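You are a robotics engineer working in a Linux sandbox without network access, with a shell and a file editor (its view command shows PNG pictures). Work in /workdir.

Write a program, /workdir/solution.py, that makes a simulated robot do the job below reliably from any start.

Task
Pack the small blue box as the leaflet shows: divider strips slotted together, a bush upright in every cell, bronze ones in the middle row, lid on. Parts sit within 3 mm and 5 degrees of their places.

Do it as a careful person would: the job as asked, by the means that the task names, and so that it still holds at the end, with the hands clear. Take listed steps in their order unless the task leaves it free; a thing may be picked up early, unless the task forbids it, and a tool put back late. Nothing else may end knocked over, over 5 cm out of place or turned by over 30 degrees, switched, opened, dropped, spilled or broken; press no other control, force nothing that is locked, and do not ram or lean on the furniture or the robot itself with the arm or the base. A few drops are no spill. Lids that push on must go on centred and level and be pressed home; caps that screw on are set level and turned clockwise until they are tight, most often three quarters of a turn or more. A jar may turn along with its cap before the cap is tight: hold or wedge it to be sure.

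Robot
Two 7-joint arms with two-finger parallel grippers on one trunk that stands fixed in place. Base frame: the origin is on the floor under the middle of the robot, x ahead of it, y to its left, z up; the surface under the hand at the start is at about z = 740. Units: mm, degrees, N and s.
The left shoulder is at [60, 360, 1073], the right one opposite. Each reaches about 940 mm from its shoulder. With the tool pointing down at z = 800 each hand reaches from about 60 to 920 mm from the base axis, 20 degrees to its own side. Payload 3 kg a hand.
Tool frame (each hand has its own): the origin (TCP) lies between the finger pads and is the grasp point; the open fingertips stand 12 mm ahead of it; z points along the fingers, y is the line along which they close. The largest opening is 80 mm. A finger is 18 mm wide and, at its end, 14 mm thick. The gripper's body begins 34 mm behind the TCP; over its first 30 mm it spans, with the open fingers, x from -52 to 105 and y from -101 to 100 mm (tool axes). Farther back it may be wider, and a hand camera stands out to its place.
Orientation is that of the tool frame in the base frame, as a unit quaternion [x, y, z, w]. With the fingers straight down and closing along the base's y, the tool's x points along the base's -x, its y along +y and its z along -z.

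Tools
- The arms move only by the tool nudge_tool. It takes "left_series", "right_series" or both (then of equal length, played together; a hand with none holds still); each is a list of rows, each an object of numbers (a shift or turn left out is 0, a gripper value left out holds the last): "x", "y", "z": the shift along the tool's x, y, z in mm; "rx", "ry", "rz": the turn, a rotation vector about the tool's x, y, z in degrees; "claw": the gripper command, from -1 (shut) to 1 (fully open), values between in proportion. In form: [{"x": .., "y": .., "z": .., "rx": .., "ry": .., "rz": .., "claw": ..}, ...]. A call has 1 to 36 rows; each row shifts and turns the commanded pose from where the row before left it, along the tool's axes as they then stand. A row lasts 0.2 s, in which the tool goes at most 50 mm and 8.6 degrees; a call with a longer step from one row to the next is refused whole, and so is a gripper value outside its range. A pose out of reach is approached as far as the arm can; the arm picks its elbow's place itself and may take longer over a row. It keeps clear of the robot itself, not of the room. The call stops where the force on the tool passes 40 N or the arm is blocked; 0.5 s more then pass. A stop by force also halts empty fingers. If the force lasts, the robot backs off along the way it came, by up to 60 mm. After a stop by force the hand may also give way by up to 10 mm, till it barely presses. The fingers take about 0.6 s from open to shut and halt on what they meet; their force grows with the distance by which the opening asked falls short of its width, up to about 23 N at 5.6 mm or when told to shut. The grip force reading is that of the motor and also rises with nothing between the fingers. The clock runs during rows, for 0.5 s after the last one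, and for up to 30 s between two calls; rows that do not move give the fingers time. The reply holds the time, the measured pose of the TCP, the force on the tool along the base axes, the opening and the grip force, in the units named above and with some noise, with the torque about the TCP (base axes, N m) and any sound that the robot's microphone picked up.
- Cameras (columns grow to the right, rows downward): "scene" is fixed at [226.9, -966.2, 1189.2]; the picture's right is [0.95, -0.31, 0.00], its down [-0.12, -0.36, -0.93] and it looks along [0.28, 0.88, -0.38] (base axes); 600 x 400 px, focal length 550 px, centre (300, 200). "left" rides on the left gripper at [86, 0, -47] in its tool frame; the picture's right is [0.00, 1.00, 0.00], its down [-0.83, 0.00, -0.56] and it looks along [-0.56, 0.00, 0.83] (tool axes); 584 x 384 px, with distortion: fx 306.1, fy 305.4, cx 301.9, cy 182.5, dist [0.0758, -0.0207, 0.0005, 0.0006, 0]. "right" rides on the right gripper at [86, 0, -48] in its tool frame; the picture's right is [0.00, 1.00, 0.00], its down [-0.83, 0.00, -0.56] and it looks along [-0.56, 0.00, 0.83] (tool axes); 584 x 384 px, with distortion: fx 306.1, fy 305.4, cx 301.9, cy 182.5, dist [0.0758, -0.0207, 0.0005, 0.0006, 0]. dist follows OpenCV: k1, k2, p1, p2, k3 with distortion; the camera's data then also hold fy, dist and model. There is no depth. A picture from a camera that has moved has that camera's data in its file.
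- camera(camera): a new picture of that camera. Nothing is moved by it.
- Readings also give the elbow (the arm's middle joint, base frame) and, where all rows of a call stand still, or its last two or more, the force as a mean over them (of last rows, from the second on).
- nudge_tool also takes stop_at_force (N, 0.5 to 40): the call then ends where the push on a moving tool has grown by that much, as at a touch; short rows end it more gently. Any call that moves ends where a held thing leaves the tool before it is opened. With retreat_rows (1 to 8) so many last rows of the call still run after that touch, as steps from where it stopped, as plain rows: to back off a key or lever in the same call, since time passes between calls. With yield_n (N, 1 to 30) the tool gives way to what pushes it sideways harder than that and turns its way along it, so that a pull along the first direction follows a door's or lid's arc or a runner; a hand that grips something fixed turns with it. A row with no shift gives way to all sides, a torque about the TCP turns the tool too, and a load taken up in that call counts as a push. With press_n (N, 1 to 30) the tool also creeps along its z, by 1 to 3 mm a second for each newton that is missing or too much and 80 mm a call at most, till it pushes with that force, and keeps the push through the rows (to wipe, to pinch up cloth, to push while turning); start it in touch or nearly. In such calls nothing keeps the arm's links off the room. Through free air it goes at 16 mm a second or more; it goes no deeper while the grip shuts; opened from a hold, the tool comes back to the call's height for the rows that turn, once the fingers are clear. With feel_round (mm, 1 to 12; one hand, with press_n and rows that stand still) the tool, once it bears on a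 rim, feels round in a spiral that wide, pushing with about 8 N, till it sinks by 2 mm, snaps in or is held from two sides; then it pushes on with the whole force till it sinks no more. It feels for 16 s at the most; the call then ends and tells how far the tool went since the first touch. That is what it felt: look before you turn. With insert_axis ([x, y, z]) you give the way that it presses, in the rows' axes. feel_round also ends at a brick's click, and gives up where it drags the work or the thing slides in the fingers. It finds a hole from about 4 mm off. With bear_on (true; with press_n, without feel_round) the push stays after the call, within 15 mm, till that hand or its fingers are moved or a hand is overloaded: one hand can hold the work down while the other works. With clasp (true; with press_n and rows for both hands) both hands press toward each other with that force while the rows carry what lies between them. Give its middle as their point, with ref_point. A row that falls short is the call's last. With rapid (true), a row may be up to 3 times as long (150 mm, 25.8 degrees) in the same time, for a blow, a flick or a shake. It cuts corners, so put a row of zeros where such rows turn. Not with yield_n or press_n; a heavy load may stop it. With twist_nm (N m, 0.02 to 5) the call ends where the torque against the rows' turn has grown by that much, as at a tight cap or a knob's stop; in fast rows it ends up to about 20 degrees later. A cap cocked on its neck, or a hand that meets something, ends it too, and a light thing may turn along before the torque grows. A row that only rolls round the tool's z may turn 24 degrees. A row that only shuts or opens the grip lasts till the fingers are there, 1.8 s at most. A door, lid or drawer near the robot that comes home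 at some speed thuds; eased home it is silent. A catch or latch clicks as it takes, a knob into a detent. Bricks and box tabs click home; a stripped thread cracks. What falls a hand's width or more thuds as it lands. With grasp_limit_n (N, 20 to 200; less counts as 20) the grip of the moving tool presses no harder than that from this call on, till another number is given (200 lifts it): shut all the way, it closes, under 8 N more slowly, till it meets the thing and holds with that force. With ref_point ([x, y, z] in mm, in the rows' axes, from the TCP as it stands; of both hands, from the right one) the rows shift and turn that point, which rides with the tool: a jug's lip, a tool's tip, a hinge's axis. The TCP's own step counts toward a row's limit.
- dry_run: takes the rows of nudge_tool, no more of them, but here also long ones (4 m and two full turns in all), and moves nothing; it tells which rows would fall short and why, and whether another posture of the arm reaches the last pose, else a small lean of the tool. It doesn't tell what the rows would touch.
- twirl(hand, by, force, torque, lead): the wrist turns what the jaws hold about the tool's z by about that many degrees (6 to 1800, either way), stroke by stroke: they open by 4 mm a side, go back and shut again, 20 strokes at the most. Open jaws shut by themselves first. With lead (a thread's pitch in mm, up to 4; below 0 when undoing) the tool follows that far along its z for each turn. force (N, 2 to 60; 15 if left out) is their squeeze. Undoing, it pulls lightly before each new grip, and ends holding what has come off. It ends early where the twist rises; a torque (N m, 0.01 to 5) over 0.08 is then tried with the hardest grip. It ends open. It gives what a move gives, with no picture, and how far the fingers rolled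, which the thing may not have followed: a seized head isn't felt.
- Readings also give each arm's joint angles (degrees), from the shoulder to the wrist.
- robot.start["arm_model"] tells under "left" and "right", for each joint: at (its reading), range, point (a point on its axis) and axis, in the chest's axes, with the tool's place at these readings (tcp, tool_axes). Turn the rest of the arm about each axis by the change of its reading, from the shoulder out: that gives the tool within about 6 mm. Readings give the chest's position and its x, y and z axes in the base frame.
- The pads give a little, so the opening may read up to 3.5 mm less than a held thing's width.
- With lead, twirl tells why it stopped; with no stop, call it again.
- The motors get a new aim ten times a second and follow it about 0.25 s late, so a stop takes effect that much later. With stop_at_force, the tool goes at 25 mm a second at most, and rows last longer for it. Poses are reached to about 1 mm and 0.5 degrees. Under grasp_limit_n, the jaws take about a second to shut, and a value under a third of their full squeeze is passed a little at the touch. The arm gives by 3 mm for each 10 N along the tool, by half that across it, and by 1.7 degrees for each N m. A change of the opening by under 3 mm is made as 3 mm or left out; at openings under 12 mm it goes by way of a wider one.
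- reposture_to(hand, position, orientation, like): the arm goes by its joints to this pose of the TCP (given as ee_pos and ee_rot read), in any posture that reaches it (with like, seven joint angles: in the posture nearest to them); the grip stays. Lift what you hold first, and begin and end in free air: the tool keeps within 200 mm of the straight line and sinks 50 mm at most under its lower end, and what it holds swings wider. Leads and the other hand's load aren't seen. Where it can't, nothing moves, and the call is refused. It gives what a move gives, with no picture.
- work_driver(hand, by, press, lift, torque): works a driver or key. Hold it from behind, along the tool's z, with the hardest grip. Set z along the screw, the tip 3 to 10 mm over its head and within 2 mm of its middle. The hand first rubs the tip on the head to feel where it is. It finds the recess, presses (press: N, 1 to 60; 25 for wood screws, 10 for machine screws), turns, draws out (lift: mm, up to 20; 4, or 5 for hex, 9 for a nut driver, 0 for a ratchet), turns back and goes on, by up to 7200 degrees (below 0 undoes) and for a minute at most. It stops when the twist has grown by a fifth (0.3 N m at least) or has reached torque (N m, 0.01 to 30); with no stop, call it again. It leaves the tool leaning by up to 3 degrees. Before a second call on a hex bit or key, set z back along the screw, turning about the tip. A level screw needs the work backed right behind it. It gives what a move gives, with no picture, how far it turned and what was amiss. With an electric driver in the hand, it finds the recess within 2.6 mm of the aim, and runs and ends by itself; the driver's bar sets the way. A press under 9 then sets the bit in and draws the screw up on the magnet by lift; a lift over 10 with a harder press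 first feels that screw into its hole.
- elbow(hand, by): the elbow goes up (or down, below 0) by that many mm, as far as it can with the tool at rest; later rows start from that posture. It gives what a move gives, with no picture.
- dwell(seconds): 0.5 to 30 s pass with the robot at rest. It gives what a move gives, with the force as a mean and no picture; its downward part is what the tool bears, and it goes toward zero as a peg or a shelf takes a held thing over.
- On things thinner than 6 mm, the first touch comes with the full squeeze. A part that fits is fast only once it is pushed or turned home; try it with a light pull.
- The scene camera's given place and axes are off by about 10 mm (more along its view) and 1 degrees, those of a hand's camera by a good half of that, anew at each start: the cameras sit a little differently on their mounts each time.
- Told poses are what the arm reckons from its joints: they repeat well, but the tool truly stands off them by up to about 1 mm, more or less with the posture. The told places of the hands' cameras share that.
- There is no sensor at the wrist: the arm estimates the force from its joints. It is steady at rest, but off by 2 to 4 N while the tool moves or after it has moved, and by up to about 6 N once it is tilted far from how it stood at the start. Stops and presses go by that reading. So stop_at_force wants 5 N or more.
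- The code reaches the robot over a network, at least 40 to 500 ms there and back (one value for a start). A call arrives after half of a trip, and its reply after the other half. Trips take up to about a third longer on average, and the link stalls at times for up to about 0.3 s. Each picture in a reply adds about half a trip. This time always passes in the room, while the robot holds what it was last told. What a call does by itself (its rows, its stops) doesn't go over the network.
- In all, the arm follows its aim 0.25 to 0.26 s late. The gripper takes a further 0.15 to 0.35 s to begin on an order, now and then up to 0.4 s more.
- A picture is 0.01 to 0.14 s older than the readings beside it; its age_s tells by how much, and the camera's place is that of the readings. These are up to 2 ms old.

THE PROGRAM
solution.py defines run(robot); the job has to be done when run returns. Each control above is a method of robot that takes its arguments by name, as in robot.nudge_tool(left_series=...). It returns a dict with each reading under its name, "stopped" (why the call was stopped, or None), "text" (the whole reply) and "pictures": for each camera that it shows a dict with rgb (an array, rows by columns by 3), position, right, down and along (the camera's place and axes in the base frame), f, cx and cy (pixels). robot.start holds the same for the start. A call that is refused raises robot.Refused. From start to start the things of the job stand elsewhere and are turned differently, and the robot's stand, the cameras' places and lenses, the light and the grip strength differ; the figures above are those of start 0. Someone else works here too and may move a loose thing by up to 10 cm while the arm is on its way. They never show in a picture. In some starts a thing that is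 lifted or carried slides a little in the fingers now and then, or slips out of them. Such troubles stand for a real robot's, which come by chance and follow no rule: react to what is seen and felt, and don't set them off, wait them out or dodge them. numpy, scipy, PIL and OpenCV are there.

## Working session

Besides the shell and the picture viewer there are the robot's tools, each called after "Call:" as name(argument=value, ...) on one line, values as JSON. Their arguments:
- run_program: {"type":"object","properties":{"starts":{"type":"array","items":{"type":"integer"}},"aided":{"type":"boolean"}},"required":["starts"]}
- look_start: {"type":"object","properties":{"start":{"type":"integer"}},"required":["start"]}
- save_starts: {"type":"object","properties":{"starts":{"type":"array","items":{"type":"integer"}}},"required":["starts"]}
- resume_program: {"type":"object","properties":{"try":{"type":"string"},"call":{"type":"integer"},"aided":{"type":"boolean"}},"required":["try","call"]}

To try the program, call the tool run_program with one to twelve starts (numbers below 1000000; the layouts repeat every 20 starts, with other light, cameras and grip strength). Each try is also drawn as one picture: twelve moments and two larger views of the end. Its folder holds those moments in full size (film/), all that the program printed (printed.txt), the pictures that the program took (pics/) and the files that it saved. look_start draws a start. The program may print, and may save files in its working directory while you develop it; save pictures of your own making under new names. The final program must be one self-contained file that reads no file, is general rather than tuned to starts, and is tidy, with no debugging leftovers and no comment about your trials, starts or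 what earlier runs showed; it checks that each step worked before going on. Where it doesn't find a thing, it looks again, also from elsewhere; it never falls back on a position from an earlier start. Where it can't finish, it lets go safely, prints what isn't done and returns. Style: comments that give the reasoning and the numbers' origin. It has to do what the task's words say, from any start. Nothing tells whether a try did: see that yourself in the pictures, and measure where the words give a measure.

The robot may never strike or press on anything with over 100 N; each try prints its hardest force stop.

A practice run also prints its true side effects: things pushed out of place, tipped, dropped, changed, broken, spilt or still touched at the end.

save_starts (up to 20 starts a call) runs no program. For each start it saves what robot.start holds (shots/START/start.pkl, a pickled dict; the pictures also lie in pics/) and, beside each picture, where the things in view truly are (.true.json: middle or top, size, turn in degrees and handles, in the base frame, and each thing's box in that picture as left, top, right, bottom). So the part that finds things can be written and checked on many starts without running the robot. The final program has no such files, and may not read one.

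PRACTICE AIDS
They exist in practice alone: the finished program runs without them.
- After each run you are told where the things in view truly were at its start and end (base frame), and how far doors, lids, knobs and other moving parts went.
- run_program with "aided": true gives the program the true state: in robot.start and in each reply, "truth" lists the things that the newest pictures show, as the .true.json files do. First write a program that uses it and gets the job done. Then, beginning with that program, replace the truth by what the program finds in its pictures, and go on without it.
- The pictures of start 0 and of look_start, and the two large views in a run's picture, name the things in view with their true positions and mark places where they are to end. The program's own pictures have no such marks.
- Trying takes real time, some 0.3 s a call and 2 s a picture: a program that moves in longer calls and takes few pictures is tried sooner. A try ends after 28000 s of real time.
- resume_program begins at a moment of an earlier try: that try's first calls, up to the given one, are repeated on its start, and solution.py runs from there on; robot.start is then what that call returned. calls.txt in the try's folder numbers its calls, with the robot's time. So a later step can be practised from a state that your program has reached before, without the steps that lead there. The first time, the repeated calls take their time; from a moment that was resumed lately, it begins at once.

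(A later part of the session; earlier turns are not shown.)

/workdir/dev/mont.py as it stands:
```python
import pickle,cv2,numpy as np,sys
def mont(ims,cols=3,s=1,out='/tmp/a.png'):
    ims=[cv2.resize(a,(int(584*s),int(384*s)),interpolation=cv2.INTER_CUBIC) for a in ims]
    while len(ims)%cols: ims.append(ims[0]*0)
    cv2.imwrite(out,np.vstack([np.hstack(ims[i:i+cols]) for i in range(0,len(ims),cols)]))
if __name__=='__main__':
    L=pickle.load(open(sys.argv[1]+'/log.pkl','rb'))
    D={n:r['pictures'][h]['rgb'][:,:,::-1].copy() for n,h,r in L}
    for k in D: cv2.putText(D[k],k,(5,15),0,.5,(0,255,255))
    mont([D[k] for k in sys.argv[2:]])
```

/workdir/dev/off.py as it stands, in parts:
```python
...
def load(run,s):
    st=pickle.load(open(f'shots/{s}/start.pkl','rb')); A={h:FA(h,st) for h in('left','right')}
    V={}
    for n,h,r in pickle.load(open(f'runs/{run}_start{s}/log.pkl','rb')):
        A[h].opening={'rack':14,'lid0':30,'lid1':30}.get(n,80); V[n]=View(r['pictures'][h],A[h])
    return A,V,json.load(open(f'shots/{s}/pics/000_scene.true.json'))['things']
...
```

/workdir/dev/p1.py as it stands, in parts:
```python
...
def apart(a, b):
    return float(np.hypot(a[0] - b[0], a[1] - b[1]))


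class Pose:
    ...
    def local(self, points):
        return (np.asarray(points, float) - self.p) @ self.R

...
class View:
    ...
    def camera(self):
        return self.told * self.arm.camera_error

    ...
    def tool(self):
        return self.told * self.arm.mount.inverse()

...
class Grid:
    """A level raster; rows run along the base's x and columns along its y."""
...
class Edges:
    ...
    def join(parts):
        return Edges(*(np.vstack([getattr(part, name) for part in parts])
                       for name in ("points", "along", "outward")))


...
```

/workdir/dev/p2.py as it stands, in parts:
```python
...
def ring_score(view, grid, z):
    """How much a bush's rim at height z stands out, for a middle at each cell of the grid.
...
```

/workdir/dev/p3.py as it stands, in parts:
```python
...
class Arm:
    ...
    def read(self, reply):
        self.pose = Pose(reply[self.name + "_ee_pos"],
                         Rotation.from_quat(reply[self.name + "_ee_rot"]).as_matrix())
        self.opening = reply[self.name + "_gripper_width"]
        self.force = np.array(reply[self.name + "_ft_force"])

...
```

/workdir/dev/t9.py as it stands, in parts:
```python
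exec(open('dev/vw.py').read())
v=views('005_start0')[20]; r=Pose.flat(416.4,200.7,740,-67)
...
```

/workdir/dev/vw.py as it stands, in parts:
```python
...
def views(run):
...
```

Call:
run_program(starts=[0,1,2,3,4,5], aided=true)

```text
start 0: the program ran to its end; ended at 738 s after 419 calls; force stops 0; side effects: none; picture: runs/007_start0/film.png
truly, at the start (base frame, mm): small transit box middle [541.0, 18.0, 763.0], turned -89.0 degrees; long divider strip middle [440.0, 223.0, 762.0], turned -67.0 degrees; long divider strip middle [467.0, 235.0, 762.0], turned -67.0 degrees; short divider strip middle [357.0, 189.0, 762.0], turned -67.0 degrees; short divider strip middle [384.0, 200.0, 762.0], turned -67.0 degrees; short divider strip middle [412.0, 212.0, 762.0], turned -67.0 degrees; steel bush middle [526.0, -200.0, 760.0], turned -59.0 degrees; steel bush middle [417.0, -381.0, 760.0], turned 4.0 degrees; steel bush middle [413.0, -194.0, 760.0], turned -78.0 degrees; steel bush middle [366.0, -302.0, 760.0], turned 67.0 degrees; bronze bush middle [648.0, -426.0, 760.0], turned -71.0 degrees; bronze bush middle [646.0, -488.0, 760.0], turned 110.0 degrees; bronze bush middle [504.0, -449.0, 760.0], turned 62.0 degrees; bronze bush middle [612.0, -186.0, 760.0], turned -92.0 degrees; steel bush middle [687.0, -236.0, 760.0], turned 94.0 degrees; steel bush middle [684.0, -170.0, 760.0], turned 7.0 degrees
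truly, at the end (base frame, mm): small transit box middle [543.0, 15.0, 763.0], turned -89.0 degrees; long divider strip middle [565.0, 15.0, 760.0], turned -90.0 degrees; long divider strip middle [521.0, 15.0, 760.0], turned -89.0 degrees; short divider strip middle [543.0, 15.0, 760.0], turned 0.0 degrees; short divider strip middle [544.0, -29.0, 760.0], turned 1.0 degrees; short divider strip middle [543.0, 59.0, 760.0], turned 0.0 degrees; steel bush middle [589.0, -8.0, 764.0], turned 135.0 degrees; steel bush middle [499.0, -8.0, 764.0], turned -45.0 degrees; steel bush middle [500.0, -52.0, 764.0], turned 33.0 degrees; steel bush middle [499.0, 81.0, 764.0], turned 25.0 degrees; bronze bush middle [543.0, 82.0, 764.0], turned -29.0 degrees; bronze bush middle [542.0, 38.0, 764.0], turned 154.0 degrees; bronze bush middle [543.0, -7.0, 764.0], turned 125.0 degrees; bronze bush middle [543.0, -52.0, 764.0], turned 17.0 degrees; steel bush middle [629.0, -136.0, 758.0], turned 26.0 degrees; steel bush middle [588.0, 39.0, 764.0], turned 49.0 degrees
Setback: a bush isn't where it was
Setback: the right arm was stopped on its way
Setback: no steel bush was found
Setback: no steel bush was found
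Setback: no steel bush was found
Not finished: too many setbacks
t 736.9 real 819 looks 145

start 1: the program ran to its end; ended at 826 s after 462 calls; force stops 0; side effects: none; picture: runs/007_start1/film.png
truly, at the start (base frame, mm): small transit box middle [507.0, -63.0, 763.0], turned 24.0 degrees; long divider strip middle [545.0, 249.0, 762.0], turned -87.0 degrees; long divider strip middle [575.0, 250.0, 762.0], turned -87.0 degrees; short divider strip middle [456.0, 244.0, 762.0], turned -87.0 degrees; short divider strip middle [485.0, 246.0, 762.0], turned -87.0 degrees; short divider strip middle [515.0, 247.0, 762.0], turned -87.0 degrees; steel bush middle [505.0, -412.0, 760.0], turned 83.0 degrees; steel bush middle [546.0, -265.0, 760.0], turned -11.0 degrees; steel bush middle [485.0, -349.0, 760.0], turned 126.0 degrees; steel bush middle [642.0, -268.0, 760.0], turned 131.0 degrees; bronze bush middle [626.0, -466.0, 760.0], turned 44.0 degrees; bronze bush middle [719.0, -349.0, 760.0], turned -97.0 degrees; bronze bush middle [703.0, -23.0, 760.0], turned -63.0 degrees; bronze bush middle [663.0, -360.0, 760.0], turned -8.0 degrees; steel bush middle [487.0, -508.0, 760.0], turned 17.0 degrees; steel bush middle [741.0, -290.0, 760.0], turned -63.0 degrees
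truly, at the end (base frame, mm): small transit box middle [507.0, -69.0, 763.0], turned 24.0 degrees; long divider strip middle [516.0, -90.0, 760.0], turned -156.0 degrees; long divider strip middle [498.0, -49.0, 760.0], turned -156.0 degrees; short divider strip middle [507.0, -70.0, 760.0], turned -66.0 degrees; short divider strip middle [467.0, -87.0, 760.0], turned -66.0 degrees; short divider strip middle [547.0, -51.0, 760.0], turned -66.0 degrees; steel bush middle [550.0, -1.0, 764.0], turned -152.0 degrees; steel bush middle [587.0, -82.0, 764.0], turned 100.0 degrees; steel bush middle [547.0, -101.0, 764.0], turned 180.0 degrees; steel bush middle [644.0, -275.0, 758.0], turned 48.0 degrees; bronze bush middle [528.0, -61.0, 764.0], turned 75.0 degrees; bronze bush middle [487.0, -77.0, 764.0], turned -71.0 degrees; bronze bush middle [447.0, -97.0, 764.0], turned -107.0 degrees; bronze bush middle [569.0, -43.0, 764.0], turned 32.0 degrees; steel bush middle [470.0, -38.0, 764.0], turned 132.0 degrees; steel bush middle [430.0, -55.0, 764.0], turned -5.0 degrees
Setback: a bush isn't where it was
Setback: the right arm was stopped on its way
Setback: the right arm was stopped on its way
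Setback: the right arm was stopped on its way
Setback: the bush isn't in its cell
Setback: no steel bush was found
Not finished: too many setbacks
t 825.7 real 887 looks 161

start 2: the program ran to its end; ended at 708 s after 387 calls; force stops 0; side effects: none; picture: runs/007_start2/film.png
truly, at the start (base frame, mm): small transit box middle [667.0, -37.0, 763.0], turned -94.0 degrees; long divider strip middle [649.0, 221.0, 762.0], turned -101.0 degrees; long divider strip middle [679.0, 216.0, 762.0], turned -101.0 degrees; short divider strip middle [561.0, 238.0, 762.0], turned -101.0 degrees; short divider strip middle [590.0, 233.0, 762.0], turned -101.0 degrees; short divider strip middle [620.0, 227.0, 762.0], turned -101.0 degrees; steel bush middle [602.0, -326.0, 760.0], turned -8.0 degrees; steel bush middle [525.0, -198.0, 760.0], turned -45.0 degrees; steel bush middle [500.0, -474.0, 760.0], turned -133.0 degrees; steel bush middle [829.0, -349.0, 760.0], turned -20.0 degrees; bronze bush middle [596.0, -464.0, 760.0], turned -49.0 degrees; bronze bush middle [703.0, -313.0, 760.0], turned -134.0 degrees; bronze bush middle [614.0, -227.0, 760.0], turned -170.0 degrees; bronze bush middle [755.0, -181.0, 760.0], turned 122.0 degrees; steel bush middle [537.0, -105.0, 760.0], turned 160.0 degrees; steel bush middle [644.0, -394.0, 760.0], turned 79.0 degrees
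truly, at the end (base frame, mm): small transit box middle [665.0, -33.0, 763.0], turned -94.0 degrees; long divider strip middle [643.0, -31.0, 760.0], turned -94.0 degrees; short divider strip middle [665.0, -33.0, 760.0], turned 176.0 degrees; short divider strip middle [662.0, -76.0, 760.0], turned 176.0 degrees; short divider strip middle [669.0, 11.0, 760.0], turned 176.0 degrees; steel bush middle [712.0, -15.0, 764.0], turned 18.0 degrees; steel bush middle [708.0, -59.0, 764.0], turned 151.0 degrees; steel bush middle [620.0, -52.0, 764.0], turned -73.0 degrees; steel bush middle [614.0, -97.0, 764.0], turned 100.0 degrees; bronze bush middle [666.0, -9.0, 764.0], turned -8.0 degrees; bronze bush middle [664.0, -57.0, 764.0], turned -100.0 degrees; bronze bush middle [670.0, 33.0, 764.0], turned -163.0 degrees; bronze bush middle [659.0, -100.0, 764.0], turned -136.0 degrees; steel bush middle [706.0, -103.0, 764.0], turned 60.0 degrees; steel bush middle [626.0, 36.0, 764.0], turned 18.0 degrees; steel bush middle [715.0, 29.0, 764.0], turned 46.0 degrees
Setback: the right arm was stopped on its way
Setback: a bush is out of reach
Setback: a bush is out of reach
Setback: a bush is out of reach
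Not finished: too many setbacks
t 707.3 real 719 looks 130

start 3: the program ran to its end; ended at 642 s after 398 calls; force stops 0; side effects: db bush10 is still touched; picture: runs/007_start3/film.png
truly, at the start (base frame, mm): small transit box middle [790.0, -103.0, 763.0], turned -86.0 degrees; long divider strip middle [624.0, 178.0, 762.0], turned -88.0 degrees; long divider strip middle [654.0, 179.0, 762.0], turned -88.0 degrees; short divider strip middle [534.0, 175.0, 762.0], turned -88.0 degrees; short divider strip middle [564.0, 176.0, 762.0], turned -88.0 degrees; short divider strip middle [594.0, 177.0, 762.0], turned -88.0 degrees; steel bush middle [666.0, -105.0, 760.0], turned 161.0 degrees; steel bush middle [538.0, -571.0, 760.0], turned 12.0 degrees; steel bush middle [566.0, -11.0, 760.0], turned 49.0 degrees; steel bush middle [842.0, -420.0, 760.0], turned 34.0 degrees; bronze bush middle [690.0, -265.0, 760.0], turned 139.0 degrees; bronze bush middle [700.0, -411.0, 760.0], turned 2.0 degrees; bronze bush middle [543.0, -261.0, 760.0], turned -139.0 degrees; bronze bush middle [617.0, -201.0, 760.0], turned 174.0 degrees; steel bush middle [538.0, -343.0, 760.0], turned -179.0 degrees; steel bush middle [759.0, -520.0, 760.0], turned -57.0 degrees
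truly, at the end (base frame, mm): small transit box middle [687.0, -37.0, 763.0], turned -87.0 degrees; long divider strip middle [709.0, -35.0, 760.0], turned -86.0 degrees; long divider strip middle [665.0, -38.0, 760.0], turned -86.0 degrees; short divider strip middle [687.0, -36.0, 760.0], turned -177.0 degrees; short divider strip middle [690.0, -81.0, 760.0], turned -177.0 degrees; short divider strip middle [685.0, 7.0, 760.0], turned -177.0 degrees; steel bush middle [553.0, -160.0, 760.0], turned 164.0 degrees; steel bush middle [538.0, -571.0, 760.0], turned 12.0 degrees; steel bush middle [736.0, -100.0, 764.0], turned 32.0 degrees; steel bush middle [842.0, -420.0, 760.0], turned 34.0 degrees; bronze bush middle [683.0, 29.0, 764.0], turned -96.0 degrees; bronze bush middle [684.0, -13.0, 764.0], turned 52.0 degrees; bronze bush middle [687.0, -59.0, 764.0], turned -117.0 degrees; bronze bush middle [692.0, -105.0, 764.0], turned -47.0 degrees; steel bush middle [538.0, -343.0, 760.0], turned -179.0 degrees; steel bush middle [759.0, -520.0, 760.0], turned -57.0 degrees
Setback: a bush isn't where it was
Setback: the right arm was stopped on its way
Setback: a bush isn't where it was
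Setback: a bush isn't where it was
Setback: the box isn't where it was
Setback: the bush didn't go in
Not finished: still holding
t 641.4 real 697 looks 141

start 4: the program ran to its end; ended at 236 s after 143 calls; force stops 0; side effects: db long0 is still touched; picture: runs/007_start4/film.png
truly, at the start (base frame, mm): small transit box middle [699.0, -56.0, 763.0], turned -83.0 degrees; long divider strip middle [573.0, 172.0, 762.0], turned -86.0 degrees; long divider strip middle [603.0, 174.0, 762.0], turned -86.0 degrees; short divider strip middle [483.0, 165.0, 762.0], turned -86.0 degrees; short divider strip middle [513.0, 168.0, 762.0], turned -86.0 degrees; short divider strip middle [543.0, 170.0, 762.0], turned -86.0 degrees; steel bush middle [578.0, -48.0, 760.0], turned -81.0 degrees; steel bush middle [679.0, -206.0, 760.0], turned 119.0 degrees; steel bush middle [519.0, 8.0, 760.0], turned -6.0 degrees; steel bush middle [766.0, -232.0, 760.0], turned 14.0 degrees; bronze bush middle [747.0, -292.0, 760.0], turned -178.0 degrees; bronze bush middle [669.0, -398.0, 760.0], turned 64.0 degrees; bronze bush middle [846.0, -421.0, 760.0], turned -124.0 degrees; bronze bush middle [512.0, -156.0, 760.0], turned 116.0 degrees; steel bush middle [543.0, -389.0, 760.0], turned 88.0 degrees; steel bush middle [693.0, -482.0, 760.0], turned 39.0 degrees
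truly, at the end (base frame, mm): small transit box middle [693.0, -43.0, 763.0], turned -83.0 degrees; long divider strip middle [696.0, -14.0, 844.0], turned -83.0 degrees; long divider strip middle [604.0, 174.0, 762.0], turned -86.0 degrees; short divider strip middle [484.0, 165.0, 762.0], turned -86.0 degrees; short divider strip middle [514.0, 168.0, 762.0], turned -86.0 degrees; short divider strip middle [544.0, 170.0, 762.0], turned -86.0 degrees; steel bush middle [578.0, -48.0, 760.0], turned -81.0 degrees; steel bush middle [679.0, -206.0, 760.0], turned 119.0 degrees; steel bush middle [519.0, 8.0, 760.0], turned -6.0 degrees; steel bush middle [766.0, -232.0, 760.0], turned 14.0 degrees; bronze bush middle [747.0, -292.0, 760.0], turned -178.0 degrees; bronze bush middle [669.0, -398.0, 760.0], turned 64.0 degrees; bronze bush middle [846.0, -421.0, 760.0], turned -124.0 degrees; bronze bush middle [512.0, -156.0, 760.0], turned 116.0 degrees; steel bush middle [543.0, -389.0, 760.0], turned 88.0 degrees; steel bush middle [693.0, -482.0, 760.0], turned 39.0 degrees
Setback: the long strip isn't where it was
Setback: the long strip isn't where it was
Setback: the left arm fell short
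Not finished: still holding
t 236.0 real 255 looks 61

start 5: the program ran to its end; ended at 128 s after 69 calls; force stops 0; side effects: db long1 is still touched; picture: runs/007_start5/film.png
truly, at the start (base frame, mm): small transit box middle [647.0, 52.0, 763.0], turned 7.0 degrees; long divider strip middle [635.0, 266.0, 762.0], turned -99.0 degrees; long divider strip middle [665.0, 261.0, 762.0], turned -99.0 degrees; short divider strip middle [547.0, 280.0, 762.0], turned -99.0 degrees; short divider strip middle [576.0, 275.0, 762.0], turned -99.0 degrees; short divider strip middle [606.0, 270.0, 762.0], turned -99.0 degrees; steel bush middle [573.0, -96.0, 760.0], turned 63.0 degrees; steel bush middle [696.0, -283.0, 760.0], turned -92.0 degrees; steel bush middle [547.0, -269.0, 760.0], turned -77.0 degrees; steel bush middle [768.0, -440.0, 760.0], turned 2.0 degrees; bronze bush middle [643.0, -222.0, 760.0], turned 73.0 degrees; bronze bush middle [741.0, -158.0, 760.0], turned 47.0 degrees; bronze bush middle [573.0, -210.0, 760.0], turned -179.0 degrees; bronze bush middle [695.0, -413.0, 760.0], turned -6.0 degrees; steel bush middle [570.0, -350.0, 760.0], turned -148.0 degrees; steel bush middle [885.0, -326.0, 760.0], turned -87.0 degrees
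truly, at the end (base frame, mm): small transit box middle [647.0, 53.0, 763.0], turned 7.0 degrees; long divider strip middle [649.0, 31.0, 760.0], turned -173.0 degrees; long divider strip middle [642.0, 75.0, 809.0], turned -173.0 degrees; short divider strip middle [545.0, 280.0, 762.0], turned -99.0 degrees; short divider strip middle [574.0, 275.0, 762.0], turned -99.0 degrees; short divider strip middle [604.0, 271.0, 762.0], turned -99.0 degrees; steel bush middle [573.0, -96.0, 760.0], turned 63.0 degrees; steel bush middle [696.0, -283.0, 760.0], turned -92.0 degrees; steel bush middle [547.0, -269.0, 760.0], turned -77.0 degrees; steel bush middle [768.0, -440.0, 760.0], turned 2.0 degrees; bronze bush middle [643.0, -222.0, 760.0], turned 73.0 degrees; bronze bush middle [741.0, -158.0, 760.0], turned 47.0 degrees; bronze bush middle [573.0, -210.0, 760.0], turned -179.0 degrees; bronze bush middle [695.0, -413.0, 760.0], turned -6.0 degrees; steel bush middle [570.0, -350.0, 760.0], turned -148.0 degrees; steel bush middle [885.0, -326.0, 760.0], turned -87.0 degrees
Setback: the box isn't where it was
Not finished: still holding
t 126.5 real 141 looks 28
```

```bash
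cd /workdir && for s in 0 1 2 3; do echo == $s; grep -B7 -A1 'stopped on its way' runs/007_start$s/log.txt | sed 's/<run//g; s/<persist//g; s/  */ /g' | cut -c1-260; done; for s in 4 5; do echo == $s; grep -B5 '!!!' runs/007_start$s/log.txt | sed 's/<run//g; s/<persist//g; s/  */ /g' | cut -c1-330; done
```

```text
== 0
 499.8 LOOK 82 right pick_bush<set_bush
 501.9 R pick_bush<set_bush 3 [ 694.6 -248.6 799.8] w 13.9 F [-0.1 -0.3 1.1] 
 504.0 R lower<pick_bush<set_bush 6 [ 694.4 -247.6 784.3] w 13.9 F [1.2 1.1 2.2] 
 505.4 R grip<pick_bush<set_bush 1 [ 694.4 -247.7 784.5] w 6.2 F [1. 0.8 2.1] 
 507.1 R lift<pick_bush<set_bush 4 [ 694.4 -248.5 815. ] w 6.2 F [ 0.8 -0.1 -1.6] 
 509.0 R travel<set_bush 12 [ 609.8 -102.4 852.5] w 0.0 F [1. 0.7 0.5] stopped in row 7 (right hand): the held thing left the tool; the commanded pose is now the measured one
 509.0 >> stopped in row 7 (right hand): the held thing left the tool; the commanded pose is now the measured one
 509.0 !!! Setback the right arm was stopped on its way
 509.0 LOOK 83 right persist
== 1
 459.8 LOOK 76 right pick_bush<set_bush
 462.1 R pick_bush<set_bush 3 [ 651.4 -278.4 800.1] w 13.9 F [-2.3 0.7 -0.7] 
 464.2 R lower<pick_bush<set_bush 6 [ 652.1 -278.2 784.8] w 13.9 F [-1.3 2.4 0.8] 
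 465.6 R grip<pick_bush<set_bush 1 [ 652. -278.1 784.9] w 6.3 F [-1.1 2.2 1. ] 
 467.3 R lift<pick_bush<set_bush 4 [ 652. -278.1 815. ] w 6.3 F [-1.3 1.1 -3.6] 
 468.9 R travel<set_bush 18 [ 644.7 -264.4 850. ] w 0.0 F [-1.4 -0.2 -1.1] stopped in row 4 (right hand): the held thing left the tool; the commanded pose is now the measured one
 468.9 >> stopped in row 4 (right hand): the held thing left the tool; the commanded pose is now the measured one
 468.9 !!! Setback the right arm was stopped on its way
 468.9 LOOK 77 right persist
--
 543.6 LOOK 94 right pick_bush<set_bush
 545.8 R pick_bush<set_bush 3 [ 751.4 -300.5 801. ] w 13.7 F [-1.8 0.5 -0.4] 
 548.1 R lower<pick_bush<set_bush 7 [ 751.8 -300.9 785.1] w 13.7 F [-1.7 -1.3 -0.2] 
 549.6 R grip<pick_bush<set_bush 1 [ 751.8 -300.7 785.2] w 6.5 F [-1.9 -0.9 0.1] 
 551.4 R lift<pick_bush<set_bush 4 [ 751.4 -300. 815. ] w 6.5 F [-3.6 1.3 -2.8] 
 552.8 R travel<set_bush 12 [ 740.2 -292. 850.4] w 0.0 F [-3.1 -1.2 -1.2] stopped in row 3 (right hand): the held thing left the tool; the commanded pose is now the measured one
 552.8 >> stopped in row 3 (right hand): the held thing left the tool; the commanded pose is now the measured one
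 552.8 !!! Setback the right arm was stopped on its way
 552.8 LOOK 95 right persist
--
 655.1 LOOK 115 right pick_bush<set_bush
 657.5 R pick_bush<set_bush 3 [ 501.5 -504.2 800.2] w 13.9 F [-1.5 -0.3 -2.1] 
 659.7 R lower<pick_bush<set_bush 6 [ 502.2 -504.4 785.7] w 13.9 F [-2.5 0.4 -1.3] 
 661.2 R grip<pick_bush<set_bush 1 [ 502. -504.3 785.7] w 6.1 F [-0.8 0. -0.1] 
 662.9 R lift<pick_bush<set_bush 4 [ 501.8 -504.7 815.4] w 6.1 F [-0.4 0.8 -3.1] 
 665.1 R travel<set_bush 14 [ 493.6 -297.9 852.5] w 0.0 F [ 0. -0.6 -2.5] stopped in row 7 (right hand): the held thing left the tool; the commanded pose is now the measured one
 665.1 >> stopped in row 7 (right hand): the held thing left the tool; the commanded pose is now the measured one
 665.1 !!! Setback the right arm was stopped on its way
 665.1 LOOK 116 right persist
== 2
 433.1 LOOK 64 right pick_bush<set_bush
 435.4 R pick_bush<set_bush 3 [ 814. -352.7 800.1] w 13.9 F [1.9 3.5 0.3] 
 437.7 R lower<pick_bush<set_bush 7 [ 814.6 -352.8 784.4] w 13.9 F [-0.9 3.8 2.5] 
 439.3 R grip<pick_bush<set_bush 1 [ 814.6 -352.7 784.5] w 5.8 F [-0.8 3.7 2.3] 
 441.0 R lift<pick_bush<set_bush 4 [ 814.2 -352.5 814.2] w 5.8 F [-0.4 3.5 -3.3] 
 442.7 R travel<set_bush 29 [ 801.6 -334.3 850. ] w 0.0 F [ 2.2 1.3 -0.4] stopped in row 4 (right hand): the held thing left the tool; the commanded pose is now the measured one
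 442.7 >> stopped in row 4 (right hand): the held thing left the tool; the commanded pose is now the measured one
 442.7 !!! Setback the right arm was stopped on its way
 442.7 LOOK 65 right persist
== 3
 341.4 LOOK 64 right pick_bush<set_bush
 343.2 R pick_bush<set_bush 3 [ 619.1 -216. 799.9] w 13.8 F [-0.1 -1.2 -0.1] 
 345.0 R lower<pick_bush<set_bush 6 [ 619. -215.6 785.8] w 13.8 F [-0.3 0.1 1.8] 
 346.1 R grip<pick_bush<set_bush 1 [ 619. -216.2 785.5] w 5.8 F [-0.7 -1.5 0.6] 
 347.6 R lift<pick_bush<set_bush 4 [ 618.5 -216.4 815.1] w 5.8 F [ 0.7 -0.8 -2.3] 
 348.8 R travel<set_bush 19 [ 625.6 -205.9 850.3] w 0.0 F [ 0.5 -1.3 0.1] stopped in row 4 (right hand): the held thing left the tool; the commanded pose is now the measured one
 348.8 >> stopped in row 4 (right hand): the held thing left the tool; the commanded pose is now the measured one
 348.8 !!! Setback the right arm was stopped on its way
 348.8 LOOK 65 right persist
== 4
 123.2 fit_lid P[826.8 278.5 739.9] r[5.8 0. 0. ] x [826.8 278.5 5.8] share 0.80 n 230
 123.2 STOCK [('s', 520, 8, 0.07), ('s', 579, -48, 0.07), ('s', 542, -390, 0.09), ('b', 845, -422, 0.44), ('b', 668, -398, 0.43), ('s', 678, -209, 0.08), ('b', 745, -293, 0.46), ('s', 692, -483, 0.09), ('s', 584, -470, 0.09), ('s', 766, -232, 0.09), ('s', 570, -140, 0.08), ('b', 512, -156, 0.46)] ['short', 'short', 'short', 'lon
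 135.6 L travel<pick_strip<set_strip 16 [571.8 196.8 890.1] w 14.4 F [ 2.2 -0.3 1. ] 
 135.6 LOOK 29 left pick_strip<set_strip
 135.6 centre_rack None
 135.6 !!! Setback the long strip isn't where it was
--
 168.8 STOCK [('s', 520, 8, 0.07), ('b', 743, -294, 0.46), ('b', 667, -399, 0.44), ('b', 843, -422, 0.46), ('s', 584, -470, 0.09), ('s', 579, -48, 0.08), ('s', 542, -391, 0.09), ('s', 571, -138, 0.08), ('s', 691, -482, 0.1), ('s', 677, -206, 0.08), ('s', 765, -232, 0.09), ('b', 510, -156, 0.45)] ['short', 'short', 'short', 'long
 178.9 R travel<park<use 5 [ 419.4 -470.3 1000.2] w 79.8 F [-2.7 -1.7 0.7] 
 182.2 L travel<pick_strip<set_strip 12 [572.2 196.3 889.3] w 14.1 F [2.8 0.4 0.6] 
 182.2 LOOK 44 left pick_strip<set_strip
 182.2 centre_rack None
 182.2 !!! Setback the long strip isn't where it was
--
 232.8 L lift<pick_strip<set_strip 5 [572.1 189.2 822. ] w 2.7 F [2. 1.8 0. ] 
 235.2 L travel<set_strip 9 [693.9 1.7 854.2] w 2.7 F [2.1 0.3 0. ] 
 235.2 >> left hand out of reach, approached as far as the arm can: row 8 (row 8: joint 1 at its end (1 is at the shoulder); short by 35.0 mm and 0.0 degrees)
 236.0 L travel<set_strip 2 [694. 2.3 854.4] w 2.7 F [2.1 0.2 0. ] 
 236.0 >> left hand out of reach, approached as far as the arm can: row 1 (row 1: joint 1 at its end (1 is at the shoulder); short by 14.0 mm and 0.0 degrees)
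 236.0 !!! Setback the left arm fell short
 236.0 LOOK 60 left persist
 236.0 !!! GiveUp still holding
== 5
 124.6 fit_box P[644.9 53. 740.2] r[7.3 0. 0. ] x [644.9 53. 7.3] share 0.99 n 141
 126.5 L set_strip 2 [657. 77.5 819.5] w 2.3 F [ 0.2 1. -0.1] 
 126.5 LOOK 26 left set_strip
 126.5 held_strip P[-14.8 -0.3 -6.5] r[180. 0.1 180. ] x [ 0.3 -0.3 0.5 -0.1 0. ] share 0.93 n 137
 126.5 fit_box None x [635. 51.7 7.3] share 0.72 n 92
 126.5 !!! Setback the box isn't where it was
 126.5 LOOK 27 left persist
 126.5 !!! GiveUp still holding
```

```bash
cd /workdir && cat > dev/t10.py <<'E'
exec(open('dev/vw.py').read())
for r in sys.argv[1:]:
    V=views(r); o=[]
    for v in V:
        if 1<v.opening<10:
            t=max([t for t in v.truth],key=lambda t:t['centre'][2],default=None)
            if t and t['centre'][2]>780:
                o.append('%d%s%s/%d'%(v.i,t['name'][:2],np.round(v.tool.local(t['centre'])).astype(int).tolist(),t['tilt']))
    print(r,' '.join(o).replace(', ',','))
E
python dev/t10.py 007_start{0,1,2,3}; python dev/vw.py 007_0:83,84 007_1:77,95,116 007_2:65 007_3:65 007_4:29 007_5:26
```

```text
007_start0 21lo[-15,-1,9]/1 22lo[-15,0,9]/0 25lo[-15,0,10]/0 26lo[-15,0,10]/0 29sh[-2,1,9]/0 30sh[-2,0,10]/0 33sh[-1,0,11]/1 34sh[-2,1,11]/1 37sh[-1,0,11]/1 38sh[-1,0,10]/1 41br[0,15,25]/0 44br[0,-14,24]/0 47br[0,14,24]/0 65br[0,-15,25]/1 74st[0,14,26]/0 77st[0,-14,23]/0 80st[1,15,25]/1 98st[0,15,26]/0 101st[-1,-14,25]/0
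007_start1 21lo[-14,0,10]/0 22lo[-14,0,10]/0 25lo[-14,0,9]/0 26lo[-14,0,9]/0 29sh[-2,0,9]/0 30sh[-2,1,10]/0 33sh[-2,1,9]/0 34sh[-1,1,9]/0 37sh[-2,1,10]/0 38sh[-1,0,10]/0 56br[1,-15,26]/1 59br[-1,14,25]/0 62br[0,14,30]/0 65br[1,-15,26]/1 71st[-1,-14,26]/0 92st[0,-14,24]/0 110st[0,15,26]/1 113st[0,-14,25]/0 131st[0,14,26]/0
007_start2 21lo[-19,0,10]/0 22lo[-19,0,9]/0 25lo[-17,0,10]/0 26lo[-17,0,10]/0 29sh[-2,1,10]/0 30sh[-2,1,9]/0 33sh[-3,2,9]/0 34sh[-3,2,10]/0 37sh[-3,1,10]/0 38sh[-3,2,10]/0 41br[-1,14,25]/0 44br[-1,-15,25]/0 47br[0,14,26]/1 50br[-1,-16,25]/0 53st[0,-13,26]/0 59st[1,15,26]/0 62st[1,15,26]/0 80st[-1,14,25]/0 83st[0,15,25]/0 86st[-1,15,25]/0
007_start3 30lo[-18,0,10]/0 31lo[-18,-1,11]/0 34lo[-17,0,9]/0 35lo[-17,0,9]/0 38sh[-3,1,10]/0 39sh[-3,1,10]/0 42sh[-2,1,15]/1 43sh[-2,1,15]/1 46sh[-4,1,9]/0 47sh[-4,1,10]/0 80br[1,14,26]/0 98br[0,-16,25]/0 101br[-1,14,24]/0 119br[-1,14,28]/0 122st[-1,-14,25]/0
```

View /tmp/a.png

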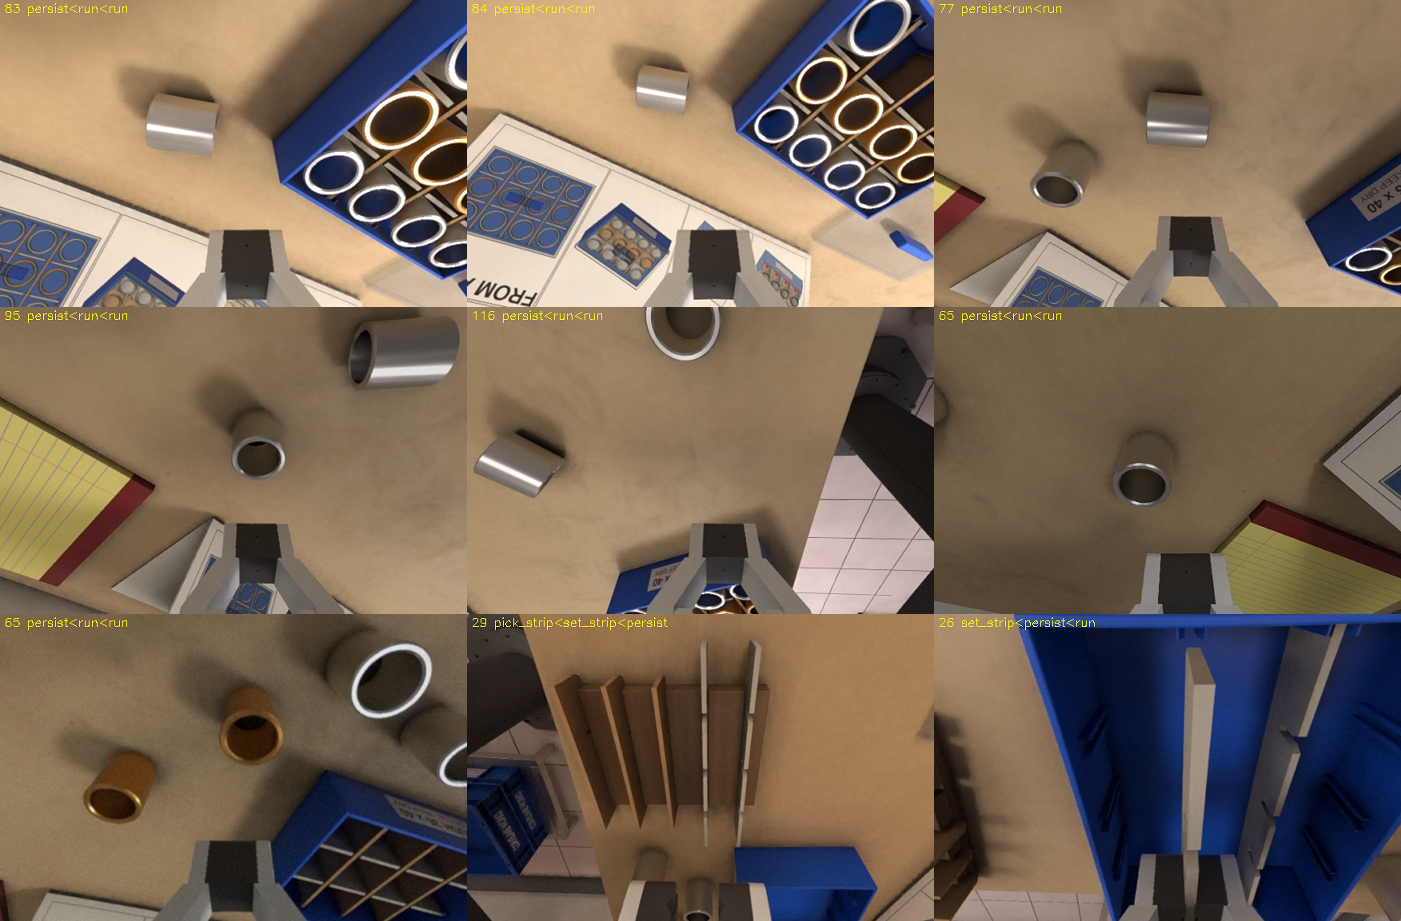

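```bash
cd /workdir && f(){ sed 's/<run//g; s/<persist//g; s/  */ /g' | cut -c1-${1:-200}; }; grep -B3 -A1 "isn't where\|didn't go" runs/007_start3/log.txt | f; grep STOCK runs/007_start3/log.txt | f 330; echo; grep -B6 "in its cell" runs/007_start1/log.txt | f; grep STOCK runs/007_start2/log.txt | f 330 ; grep "calibrate P" runs/007_start*/log.txt | f; python dev/vw.py 007_3:49,82,103,122,124 007_1:132
```

```text
 293.0 L travel<park<use 24 [420.3 470.4 999.7] w 13.4 F [ 1.5 0.3 -0.4] 
 296.9 R travel<pick_bush<set_bush 16 [627.8 115.5 855.8] w 13.8 F [ 0.5 -1.3 1. ] 
 296.9 LOOK 49 right pick_bush<set_bush
 296.9 !!! Setback a bush isn't where it was
 296.9 LOOK 50 right persist
--
 411.3 fit_box P[687.2 -37.4 740.2] r[93.2 0. 0. ] x [687.2 -37.4 93.2] share 0.89 n 163
 413.7 R travel<pick_bush<set_bush 6 [ 675.7 -272.5 855.5] w 13.4 F [-0.2 -1.4 1.4] 
 413.7 LOOK 82 right pick_bush<set_bush
 413.7 !!! Setback a bush isn't where it was
 413.7 LOOK 83 right persist
--
 500.9 fit_box P[686.7 -37. 740.2] r[93.1 0. 0. ] x [686.7 -37. 93.1] share 0.97 n 167
 503.9 R travel<pick_bush<set_bush 10 [ 686.4 -415.9 855.1] w 14.1 F [ 0.3 -0.1 0.6] 
 503.9 LOOK 103 right pick_bush<set_bush
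 503.9 !!! Setback a bush isn't where it was
 503.9 LOOK 104 right persist
--
 586.0 R lift<set_bush 6 [724.8 -90.6 860.4] w 13.8 F [-1.2 0.3 0.7] 
 586.0 LOOK 123 right set_bush
 586.0 fit_box None x [687.3 -37. 93.2] share 0.44 n 65
 586.0 !!! Setback the box isn't where it was
 586.0 LOOK 124 right persist
--
 639.5 R set_bush 2 [725.3 -90.3 836.8] w 5.8 F [-0.3 0.3 0.2] 
 641.4 R lower<set_bush 17 [725.1 -89.8 829.6] w 5.8 F [-0.4 -1.3 1.4] stopped in row 6 (right hand): the force on the tool changed by as much as was asked; the commanded pose now lies on the row's li
 641.4 >> stopped in row 6 (right hand): the force on the tool changed by as much as was asked; the commanded pose now lies on the row's line, as far along as the tool got
 641.4 !!! Setback the bush didn't go in
 641.4 LOOK 140 right persist
 55.0 STOCK [('s', 567, -11, 0.08), ('s', 644, -41, 0.09), ('s', 665, -105, 0.08), ('b', 616, -201, 0.43), ('s', 560, -416, 0.09), ('s', 538, -571, 0.09), ('s', 538, -342, 0.09), ('b', 543, -262, 0.44), ('b', 690, -266, 0.44), ('b', 700, -411, 0.44), ('s', 759, -520, 0.11), ('s', 841, -419, 0.11), ('b', 640, 109, 0.21), ('b', 60
 158.0 STOCK [('s', 567, -11, 0.09), ('b', 616, -202, 0.43), ('s', 537, -572, 0.09), ('s', 537, -343, 0.09), ('s', 560, -416, 0.09), ('b', 543, -262, 0.43), ('b', 699, -412, 0.44), ('b', 690, -266, 0.44), ('s', 758, -520, 0.11), ('s', 840, -420, 0.11), ('b', 640, 108, 0.21), ('b', 607, 198, 0.27)] ['short', 'short', 'short', 'lo
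 330.4 STOCK [('s', 566, -11, 0.08), ('s', 553, -163, 0.09), ('s', 566, -87, 0.09), ('b', 616, -204, 0.44), ('s', 538, -344, 0.09), ('s', 537, -572, 0.1), ('b', 543, -262, 0.44), ('b', 700, -411, 0.45), ('s', 758, -520, 0.11), ('s', 560, -417, 0.09), ('b', 689, -266, 0.45), ('s', 839, -420, 0.11)] ['short', 'short'] P[782.3 160.
 380.7 STOCK [('s', 567, -11, 0.08), ('s', 552, -163, 0.09), ('s', 566, -87, 0.09), ('s', 537, -343, 0.09), ('s', 758, -520, 0.11), ('b', 543, -263, 0.44), ('b', 607, -208, 0.45), ('s', 537, -572, 0.09), ('b', 689, -266, 0.45), ('b', 700, -411, 0.44), ('s', 559, -417, 0.1), ('s', 840, -420, 0.11)] ['short', 'short'] P[782.2 160.
 447.8 STOCK [('s', 567, -11, 0.08), ('s', 552, -163, 0.09), ('b', 543, -262, 0.44), ('s', 568, -85, 0.09), ('b', 689, -266, 0.44), ('s', 758, -521, 0.11), ('s', 537, -344, 0.1), ('s', 537, -571, 0.1), ('s', 559, -417, 0.1), ('b', 700, -411, 0.45), ('s', 840, -421, 0.12)] ['short', 'short'] P[782.4 161. 740. ] r[80.8 0. 0. ] {'n
 537.3 STOCK [('s', 566, -11, 0.08), ('s', 552, -163, 0.09), ('s', 568, -85, 0.09), ('s', 559, -417, 0.1), ('s', 537, -343, 0.09), ('s', 758, -521, 0.11), ('b', 699, -412, 0.45), ('s', 537, -572, 0.09), ('s', 840, -421, 0.11)] ['short', 'short'] P[782.2 160.9 740. ] r[80.7 0. 0. ] {'near': np.float64(458.0), 'right': np.float64(
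 618.4 STOCK [('s', 552, -162, 0.09), ('s', 758, -520, 0.11), ('s', 568, -85, 0.09), ('s', 559, -417, 0.1), ('s', 537, -343, 0.09), ('s', 537, -571, 0.09), ('s', 839, -421, 0.11)] ['short', 'short', 'short'] P[782.2 160.8 740. ] r[80.6 0. 0. ] {'near': np.float64(458.0), 'right': np.float64(-680.0), 'left': np.float64(514.0), 'b

 732.8 R lower<set_bush 17 [483.8 -43.4 789.6] w 6.3 F [-1.4 -1.3 0.3] stopped in row 17 (right hand): the force on the tool changed by as much as was asked; the commanded pose now lies on the row's l
 732.8 >> stopped in row 17 (right hand): the force on the tool changed by as much as was asked; the commanded pose now lies on the row's line, as far along as the tool got
 734.4 R grip<set_bush 1 [483.8 -43.4 789.6] w 14.2 F [-1.4 -1.5 0.7] 
 736.4 R lift<set_bush 6 [484. -42.8 859.4] w 14.2 F [-1.3 1.6 -1. ] 
 736.4 LOOK 132 right set_bush
 736.4 fit_box P[507.2 -69. 740.2] r[24. 0. 0.] x [507.2 -69. 24. ] share 1.00 n 167
 736.4 !!! Setback the bush isn't in its cell
 73.9 STOCK [('b', 702, -314, 0.45), ('b', 753, -182, 0.46), ('s', 644, -395, 0.08), ('b', 612, -227, 0.46), ('s', 537, -103, 0.07), ('b', 595, -464, 0.46), ('s', 601, -326, 0.08), ('s', 507, 42, 0.07), ('s', 828, -349, 0.08), ('s', 524, -199, 0.06), ('s', 500, -475, 0.06), ('s', 793, 92, 0.09)] ['short', 'short', 'short', 'long
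 484.5 STOCK [('s', 788, -360, 0.09), ('s', 644, -395, 0.08), ('s', 793, 92, 0.08), ('s', 499, -475, 0.07)] ['short', 'short', 'short', 'long'] P[805.6 294. 739.9] r[82.2 0. 0. ] {'near': np.float64(458.0), 'right': np.float64(-674.0), 'left': np.float64(512.0), 'back': np.float64(908.0), 'leaflet': (np.float64(-323.0), np.float
 610.4 STOCK [('s', 793, 92, 0.08)] ['short', 'short', 'short'] P[805.4 294.1 739.9] r[82.2 0. 0. ] {'near': np.float64(458.0), 'right': np.float64(-674.0), 'left': np.float64(512.0), 'back': np.float64(908.0), 'leaflet': (np.float64(-323.0), np.float64(127.0))}
 658.6 STOCK [('s', 793, 93, 0.08)] ['short', 'short', 'long'] P[805.5 294.1 739.9] r[82.2 0. 0. ] {'near': np.float64(458.0), 'right': np.float64(-674.0), 'left': np.float64(512.0), 'back': np.float64(908.0), 'leaflet': (np.float64(-323.0), np.float64(127.0))}
 707.3 STOCK [('s', 793, 93, 0.08)] ['short', 'short', 'long'] P[805.6 294.2 739.9] r[82.3 0. 0. ] {'near': np.float64(458.0), 'right': np.float64(-674.0), 'left': np.float64(512.0), 'back': np.float64(908.0), 'leaflet': (np.float64(-323.0), np.float64(127.0))}
runs/007_start0/log.txt: 50.2 calibrate P[540.3 17.7 739.8] r[90.8 0. 0. ] x [540.3 17.7 739.8 90.8 -3. 0.2 0.4 -0.2 0.7 -0.2] share 0.95 n 1431
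runs/007_start0/log.txt: 75.1 calibrate P[540.2 17.1 739.9] r[90.8 0. 0. ] x [540.2 17.1 739.9 90.8 3.9 1. -0.5 -0.1 0.3 -0.8] share 0.95 n 1646
runs/007_start1/log.txt: 49.2 calibrate P[507.4 -62.7 740.2] r[23.9 0. 0. ] x [507.4 -62.7 740.2 23.9 -6.2 1.7 -11.4 -0.3 -0.3 -0.2] share 0.99 n 1618
runs/007_start1/log.txt: 74.5 calibrate P[506.1 -63.1 739.9] r[23.9 0. 0. ] x [506.1 -63.1 739.9 23.9 0.7 4.2 -0.8 0. 0. -0.3] share 0.95 n 1420
runs/007_start2/log.txt: 49.2 calibrate P[666.5 -37.7 739.9] r[85.9 0. 0. ] x [666.5 -37.7 739.9 85.9 -2.4 -3. 6.5 -0.1 -0.8 0.2] share 0.99 n 1527
runs/007_start2/log.txt: 73.9 calibrate P[667.5 -35.8 739.9] r[85.9 0. 0. ] x [667.5 -35.8 739.9 85.9 7.3 -8.3 -0.5 0.8 0.1 0. ] share 0.88 n 1465
runs/007_start3/log.txt: 40.0 calibrate P[ 789.9 -103.2 740.2] r[94.1 0. 0. ] x [ 789.9 -103.2 740.2 94.1 2.7 2.9 2.4 0.4 0.1 -0.3] share 0.95 n 1395
runs/007_start3/log.txt: 55.0 calibrate P[ 790.9 -102.4 740.1] r[94.2 0. 0. ] x [ 790.9 -102.4 740.1 94.2 3.6 -5.6 3.6 -0.1 0.3 -0.4] share 0.97 n 883
runs/007_start3/log.txt: 135.0 calibrate P[685.3 -42.8 740.2] r[94. 0. 0.] x [685.3 -42.8 740.2 94. 3.5 3.1 2.3 0.5 -0.1 -0.2] share 0.98 n 801
runs/007_start3/log.txt: 158.0 calibrate P[686.3 -42.1 740. ] r[94. 0. 0.] x [686.3 -42.1 740. 94. 4.4 -5.1 3.9 -0.1 0. -0.2] share 0.96 n 855
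runs/007_start4/log.txt: 39.5 calibrate P[699.9 -57.1 740.5] r[97.1 0. 0. ] x [699.9 -57.1 740.5 97.1 0.6 -3.8 6.2 0.1 0.1 0.8] share 0.96 n 1525
runs/007_start4/log.txt: 61.9 calibrate P[700.1 -56.4 740. ] r[97.2 0. 0. ] x [700.1 -56.4 740. 97.2 4.1 -7.4 11.3 0.1 -0.8 -0.6] share 0.89 n 1417
runs/007_start4/log.txt: 101.0 calibrate P[693.5 -44.1 740.3] r[97.6 0. 0. ] x [693.5 -44.1 740.3 97.6 1.1 -3.5 6.2 0.2 -0. 0.5] share 1.00 n 839
runs/007_start4/log.txt: 123.2 calibrate P[693.9 -43.3 739.9] r[97.6 0. 0. ] x [693.9 -43.3 739.9 97.6 4.2 -7.5 11.4 0.1 -0.8 -0.8] share 0.98 n 861
runs/007_start5/log.txt: 46.9 calibrate P[647.7 52.3 739.9] r[7.4 0. 0. ] x [647.7 52.3 739.9 7.4 5.5 -3.5 3.7 -0.1 0.3 -0.8] share 0.91 n 1226
runs/007_start5/log.txt: 71.1 calibrate P[646.5 53. 740.2] r[7.3 0. 0. ] x [646.5 53. 740.2 7.3 -4.3 -0.5 8.6 -0.3 -0. 0.1] share 1.00 n 1689
```

View /tmp/a.png

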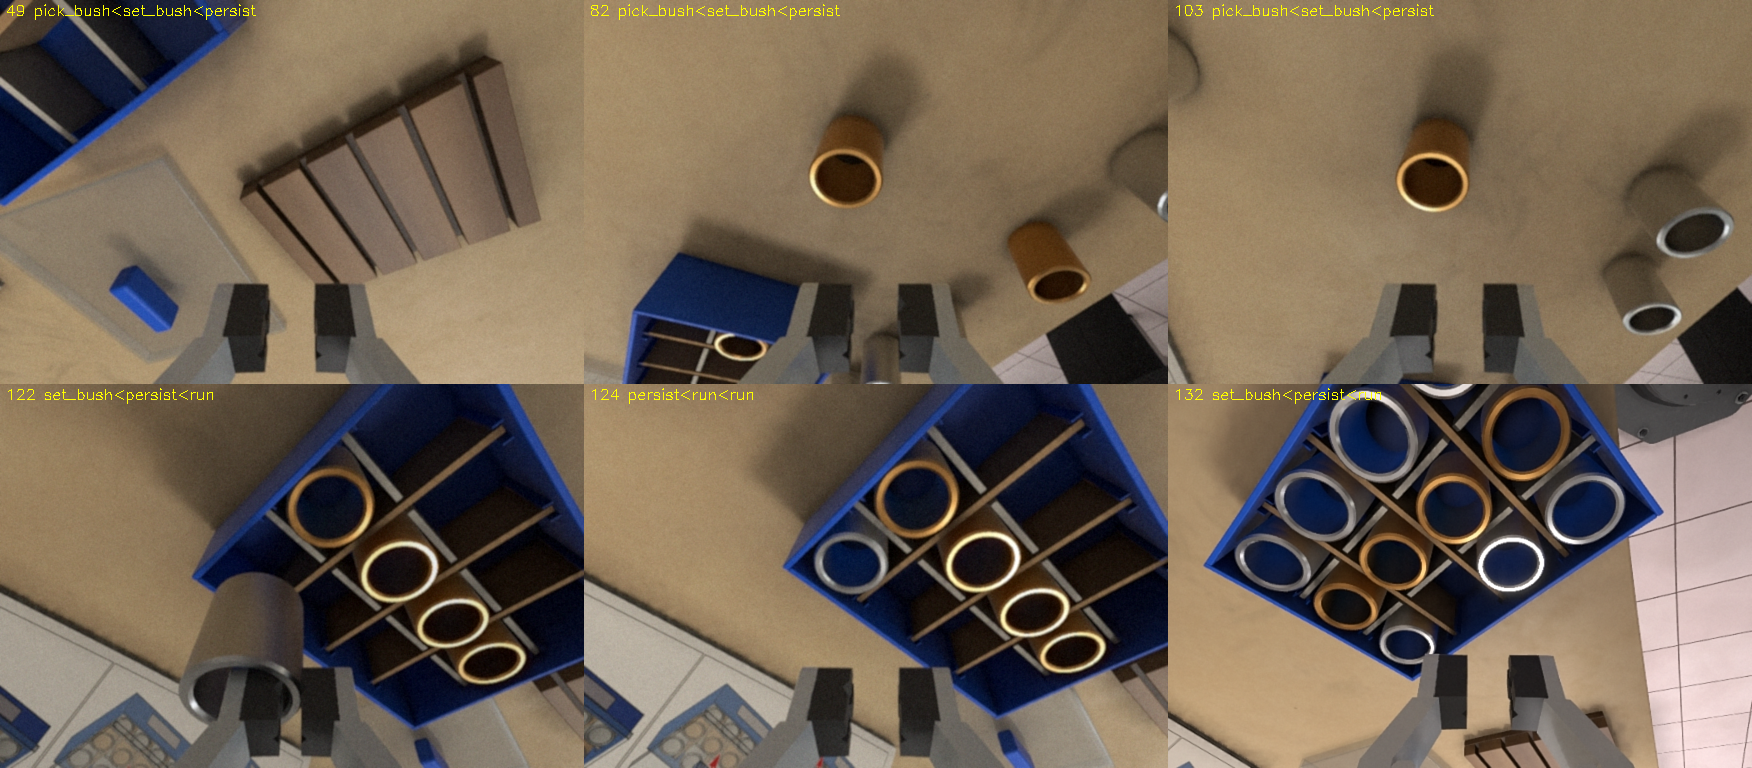

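```bash
cd /workdir && cat > dev/t11.py <<'E'
exec(open('dev/vw.py').read())
rows=[]
for r in sys.argv[1:]:
    V=views(r); T0=json.load(open('shots/%d/pics/000_scene.true.json'%(int(r.split('start')[1])%20)))['things']
    for v in V:
        if v.arm.name!='right' and not v.who.startswith('sweep'): continue
        if v.who.startswith(('persist','calib')) or 1<v.opening<10: continue
        if v.who.startswith('sweep') and v.i>12 and v.i%3: continue
        inbox=v.who.startswith('set_bush'); z=v.arm.table+40+3.5*inbox
        x,y=v.camera.p[:2] if v.who.startswith('sweep') else v.tool.p[:2]
        G=Grid((x-170,y-260),(x+270,y+260),1.5) if v.who.startswith('sweep') else Grid((x-100,y-100),(x+100,y+100),1.5)
        sc=ring_score(v,G,z); sm=gaussian_filter(sc,1.); pk=(sc>.4)&(sm>=maximum_filter(sm,15))
        B=[t for t in v.truth if 'bush' in t['name']]
        for g,s in zip(G.xy[pk],sc[pk]):
            t=min(B,key=lambda t:apart(t['centre'],g),default=None); d=apart(t['centre'],g) if t else 999
            rows.append((r,v.i,v.who[:4],g,s,d,t['name'][:2] if t else '',t['centre'] if t else None,len(v.truth),z))
pickle.dump(rows,open('/tmp/rows.pkl','wb'))
for w in('swee','pick','set_'):
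    tr=np.array([r[4] for r in rows if r[2]==w and r[5]<4]); fa=np.array([r[4] for r in rows if r[2]==w and r[5]>7 and r[8]<16])
    print(w,len(tr),np.percentile(tr,[0,1,5,20,50]),len(fa),np.sort(fa)[::-1][:20])
E
time python dev/t11.py 007_start{0,1,2,3,4,5}
```

```text
swee 424 [0.44 0.49 0.54 0.93 1.  ] 0 []
pick 78 [0.4  0.46 0.53 0.78 1.  ] 0 []
set_ 155 [0.44 0.52 0.72 0.93 1.  ] 0 []
real	1m27.669s
user	1m31.240s
sys	0m2.209s
```

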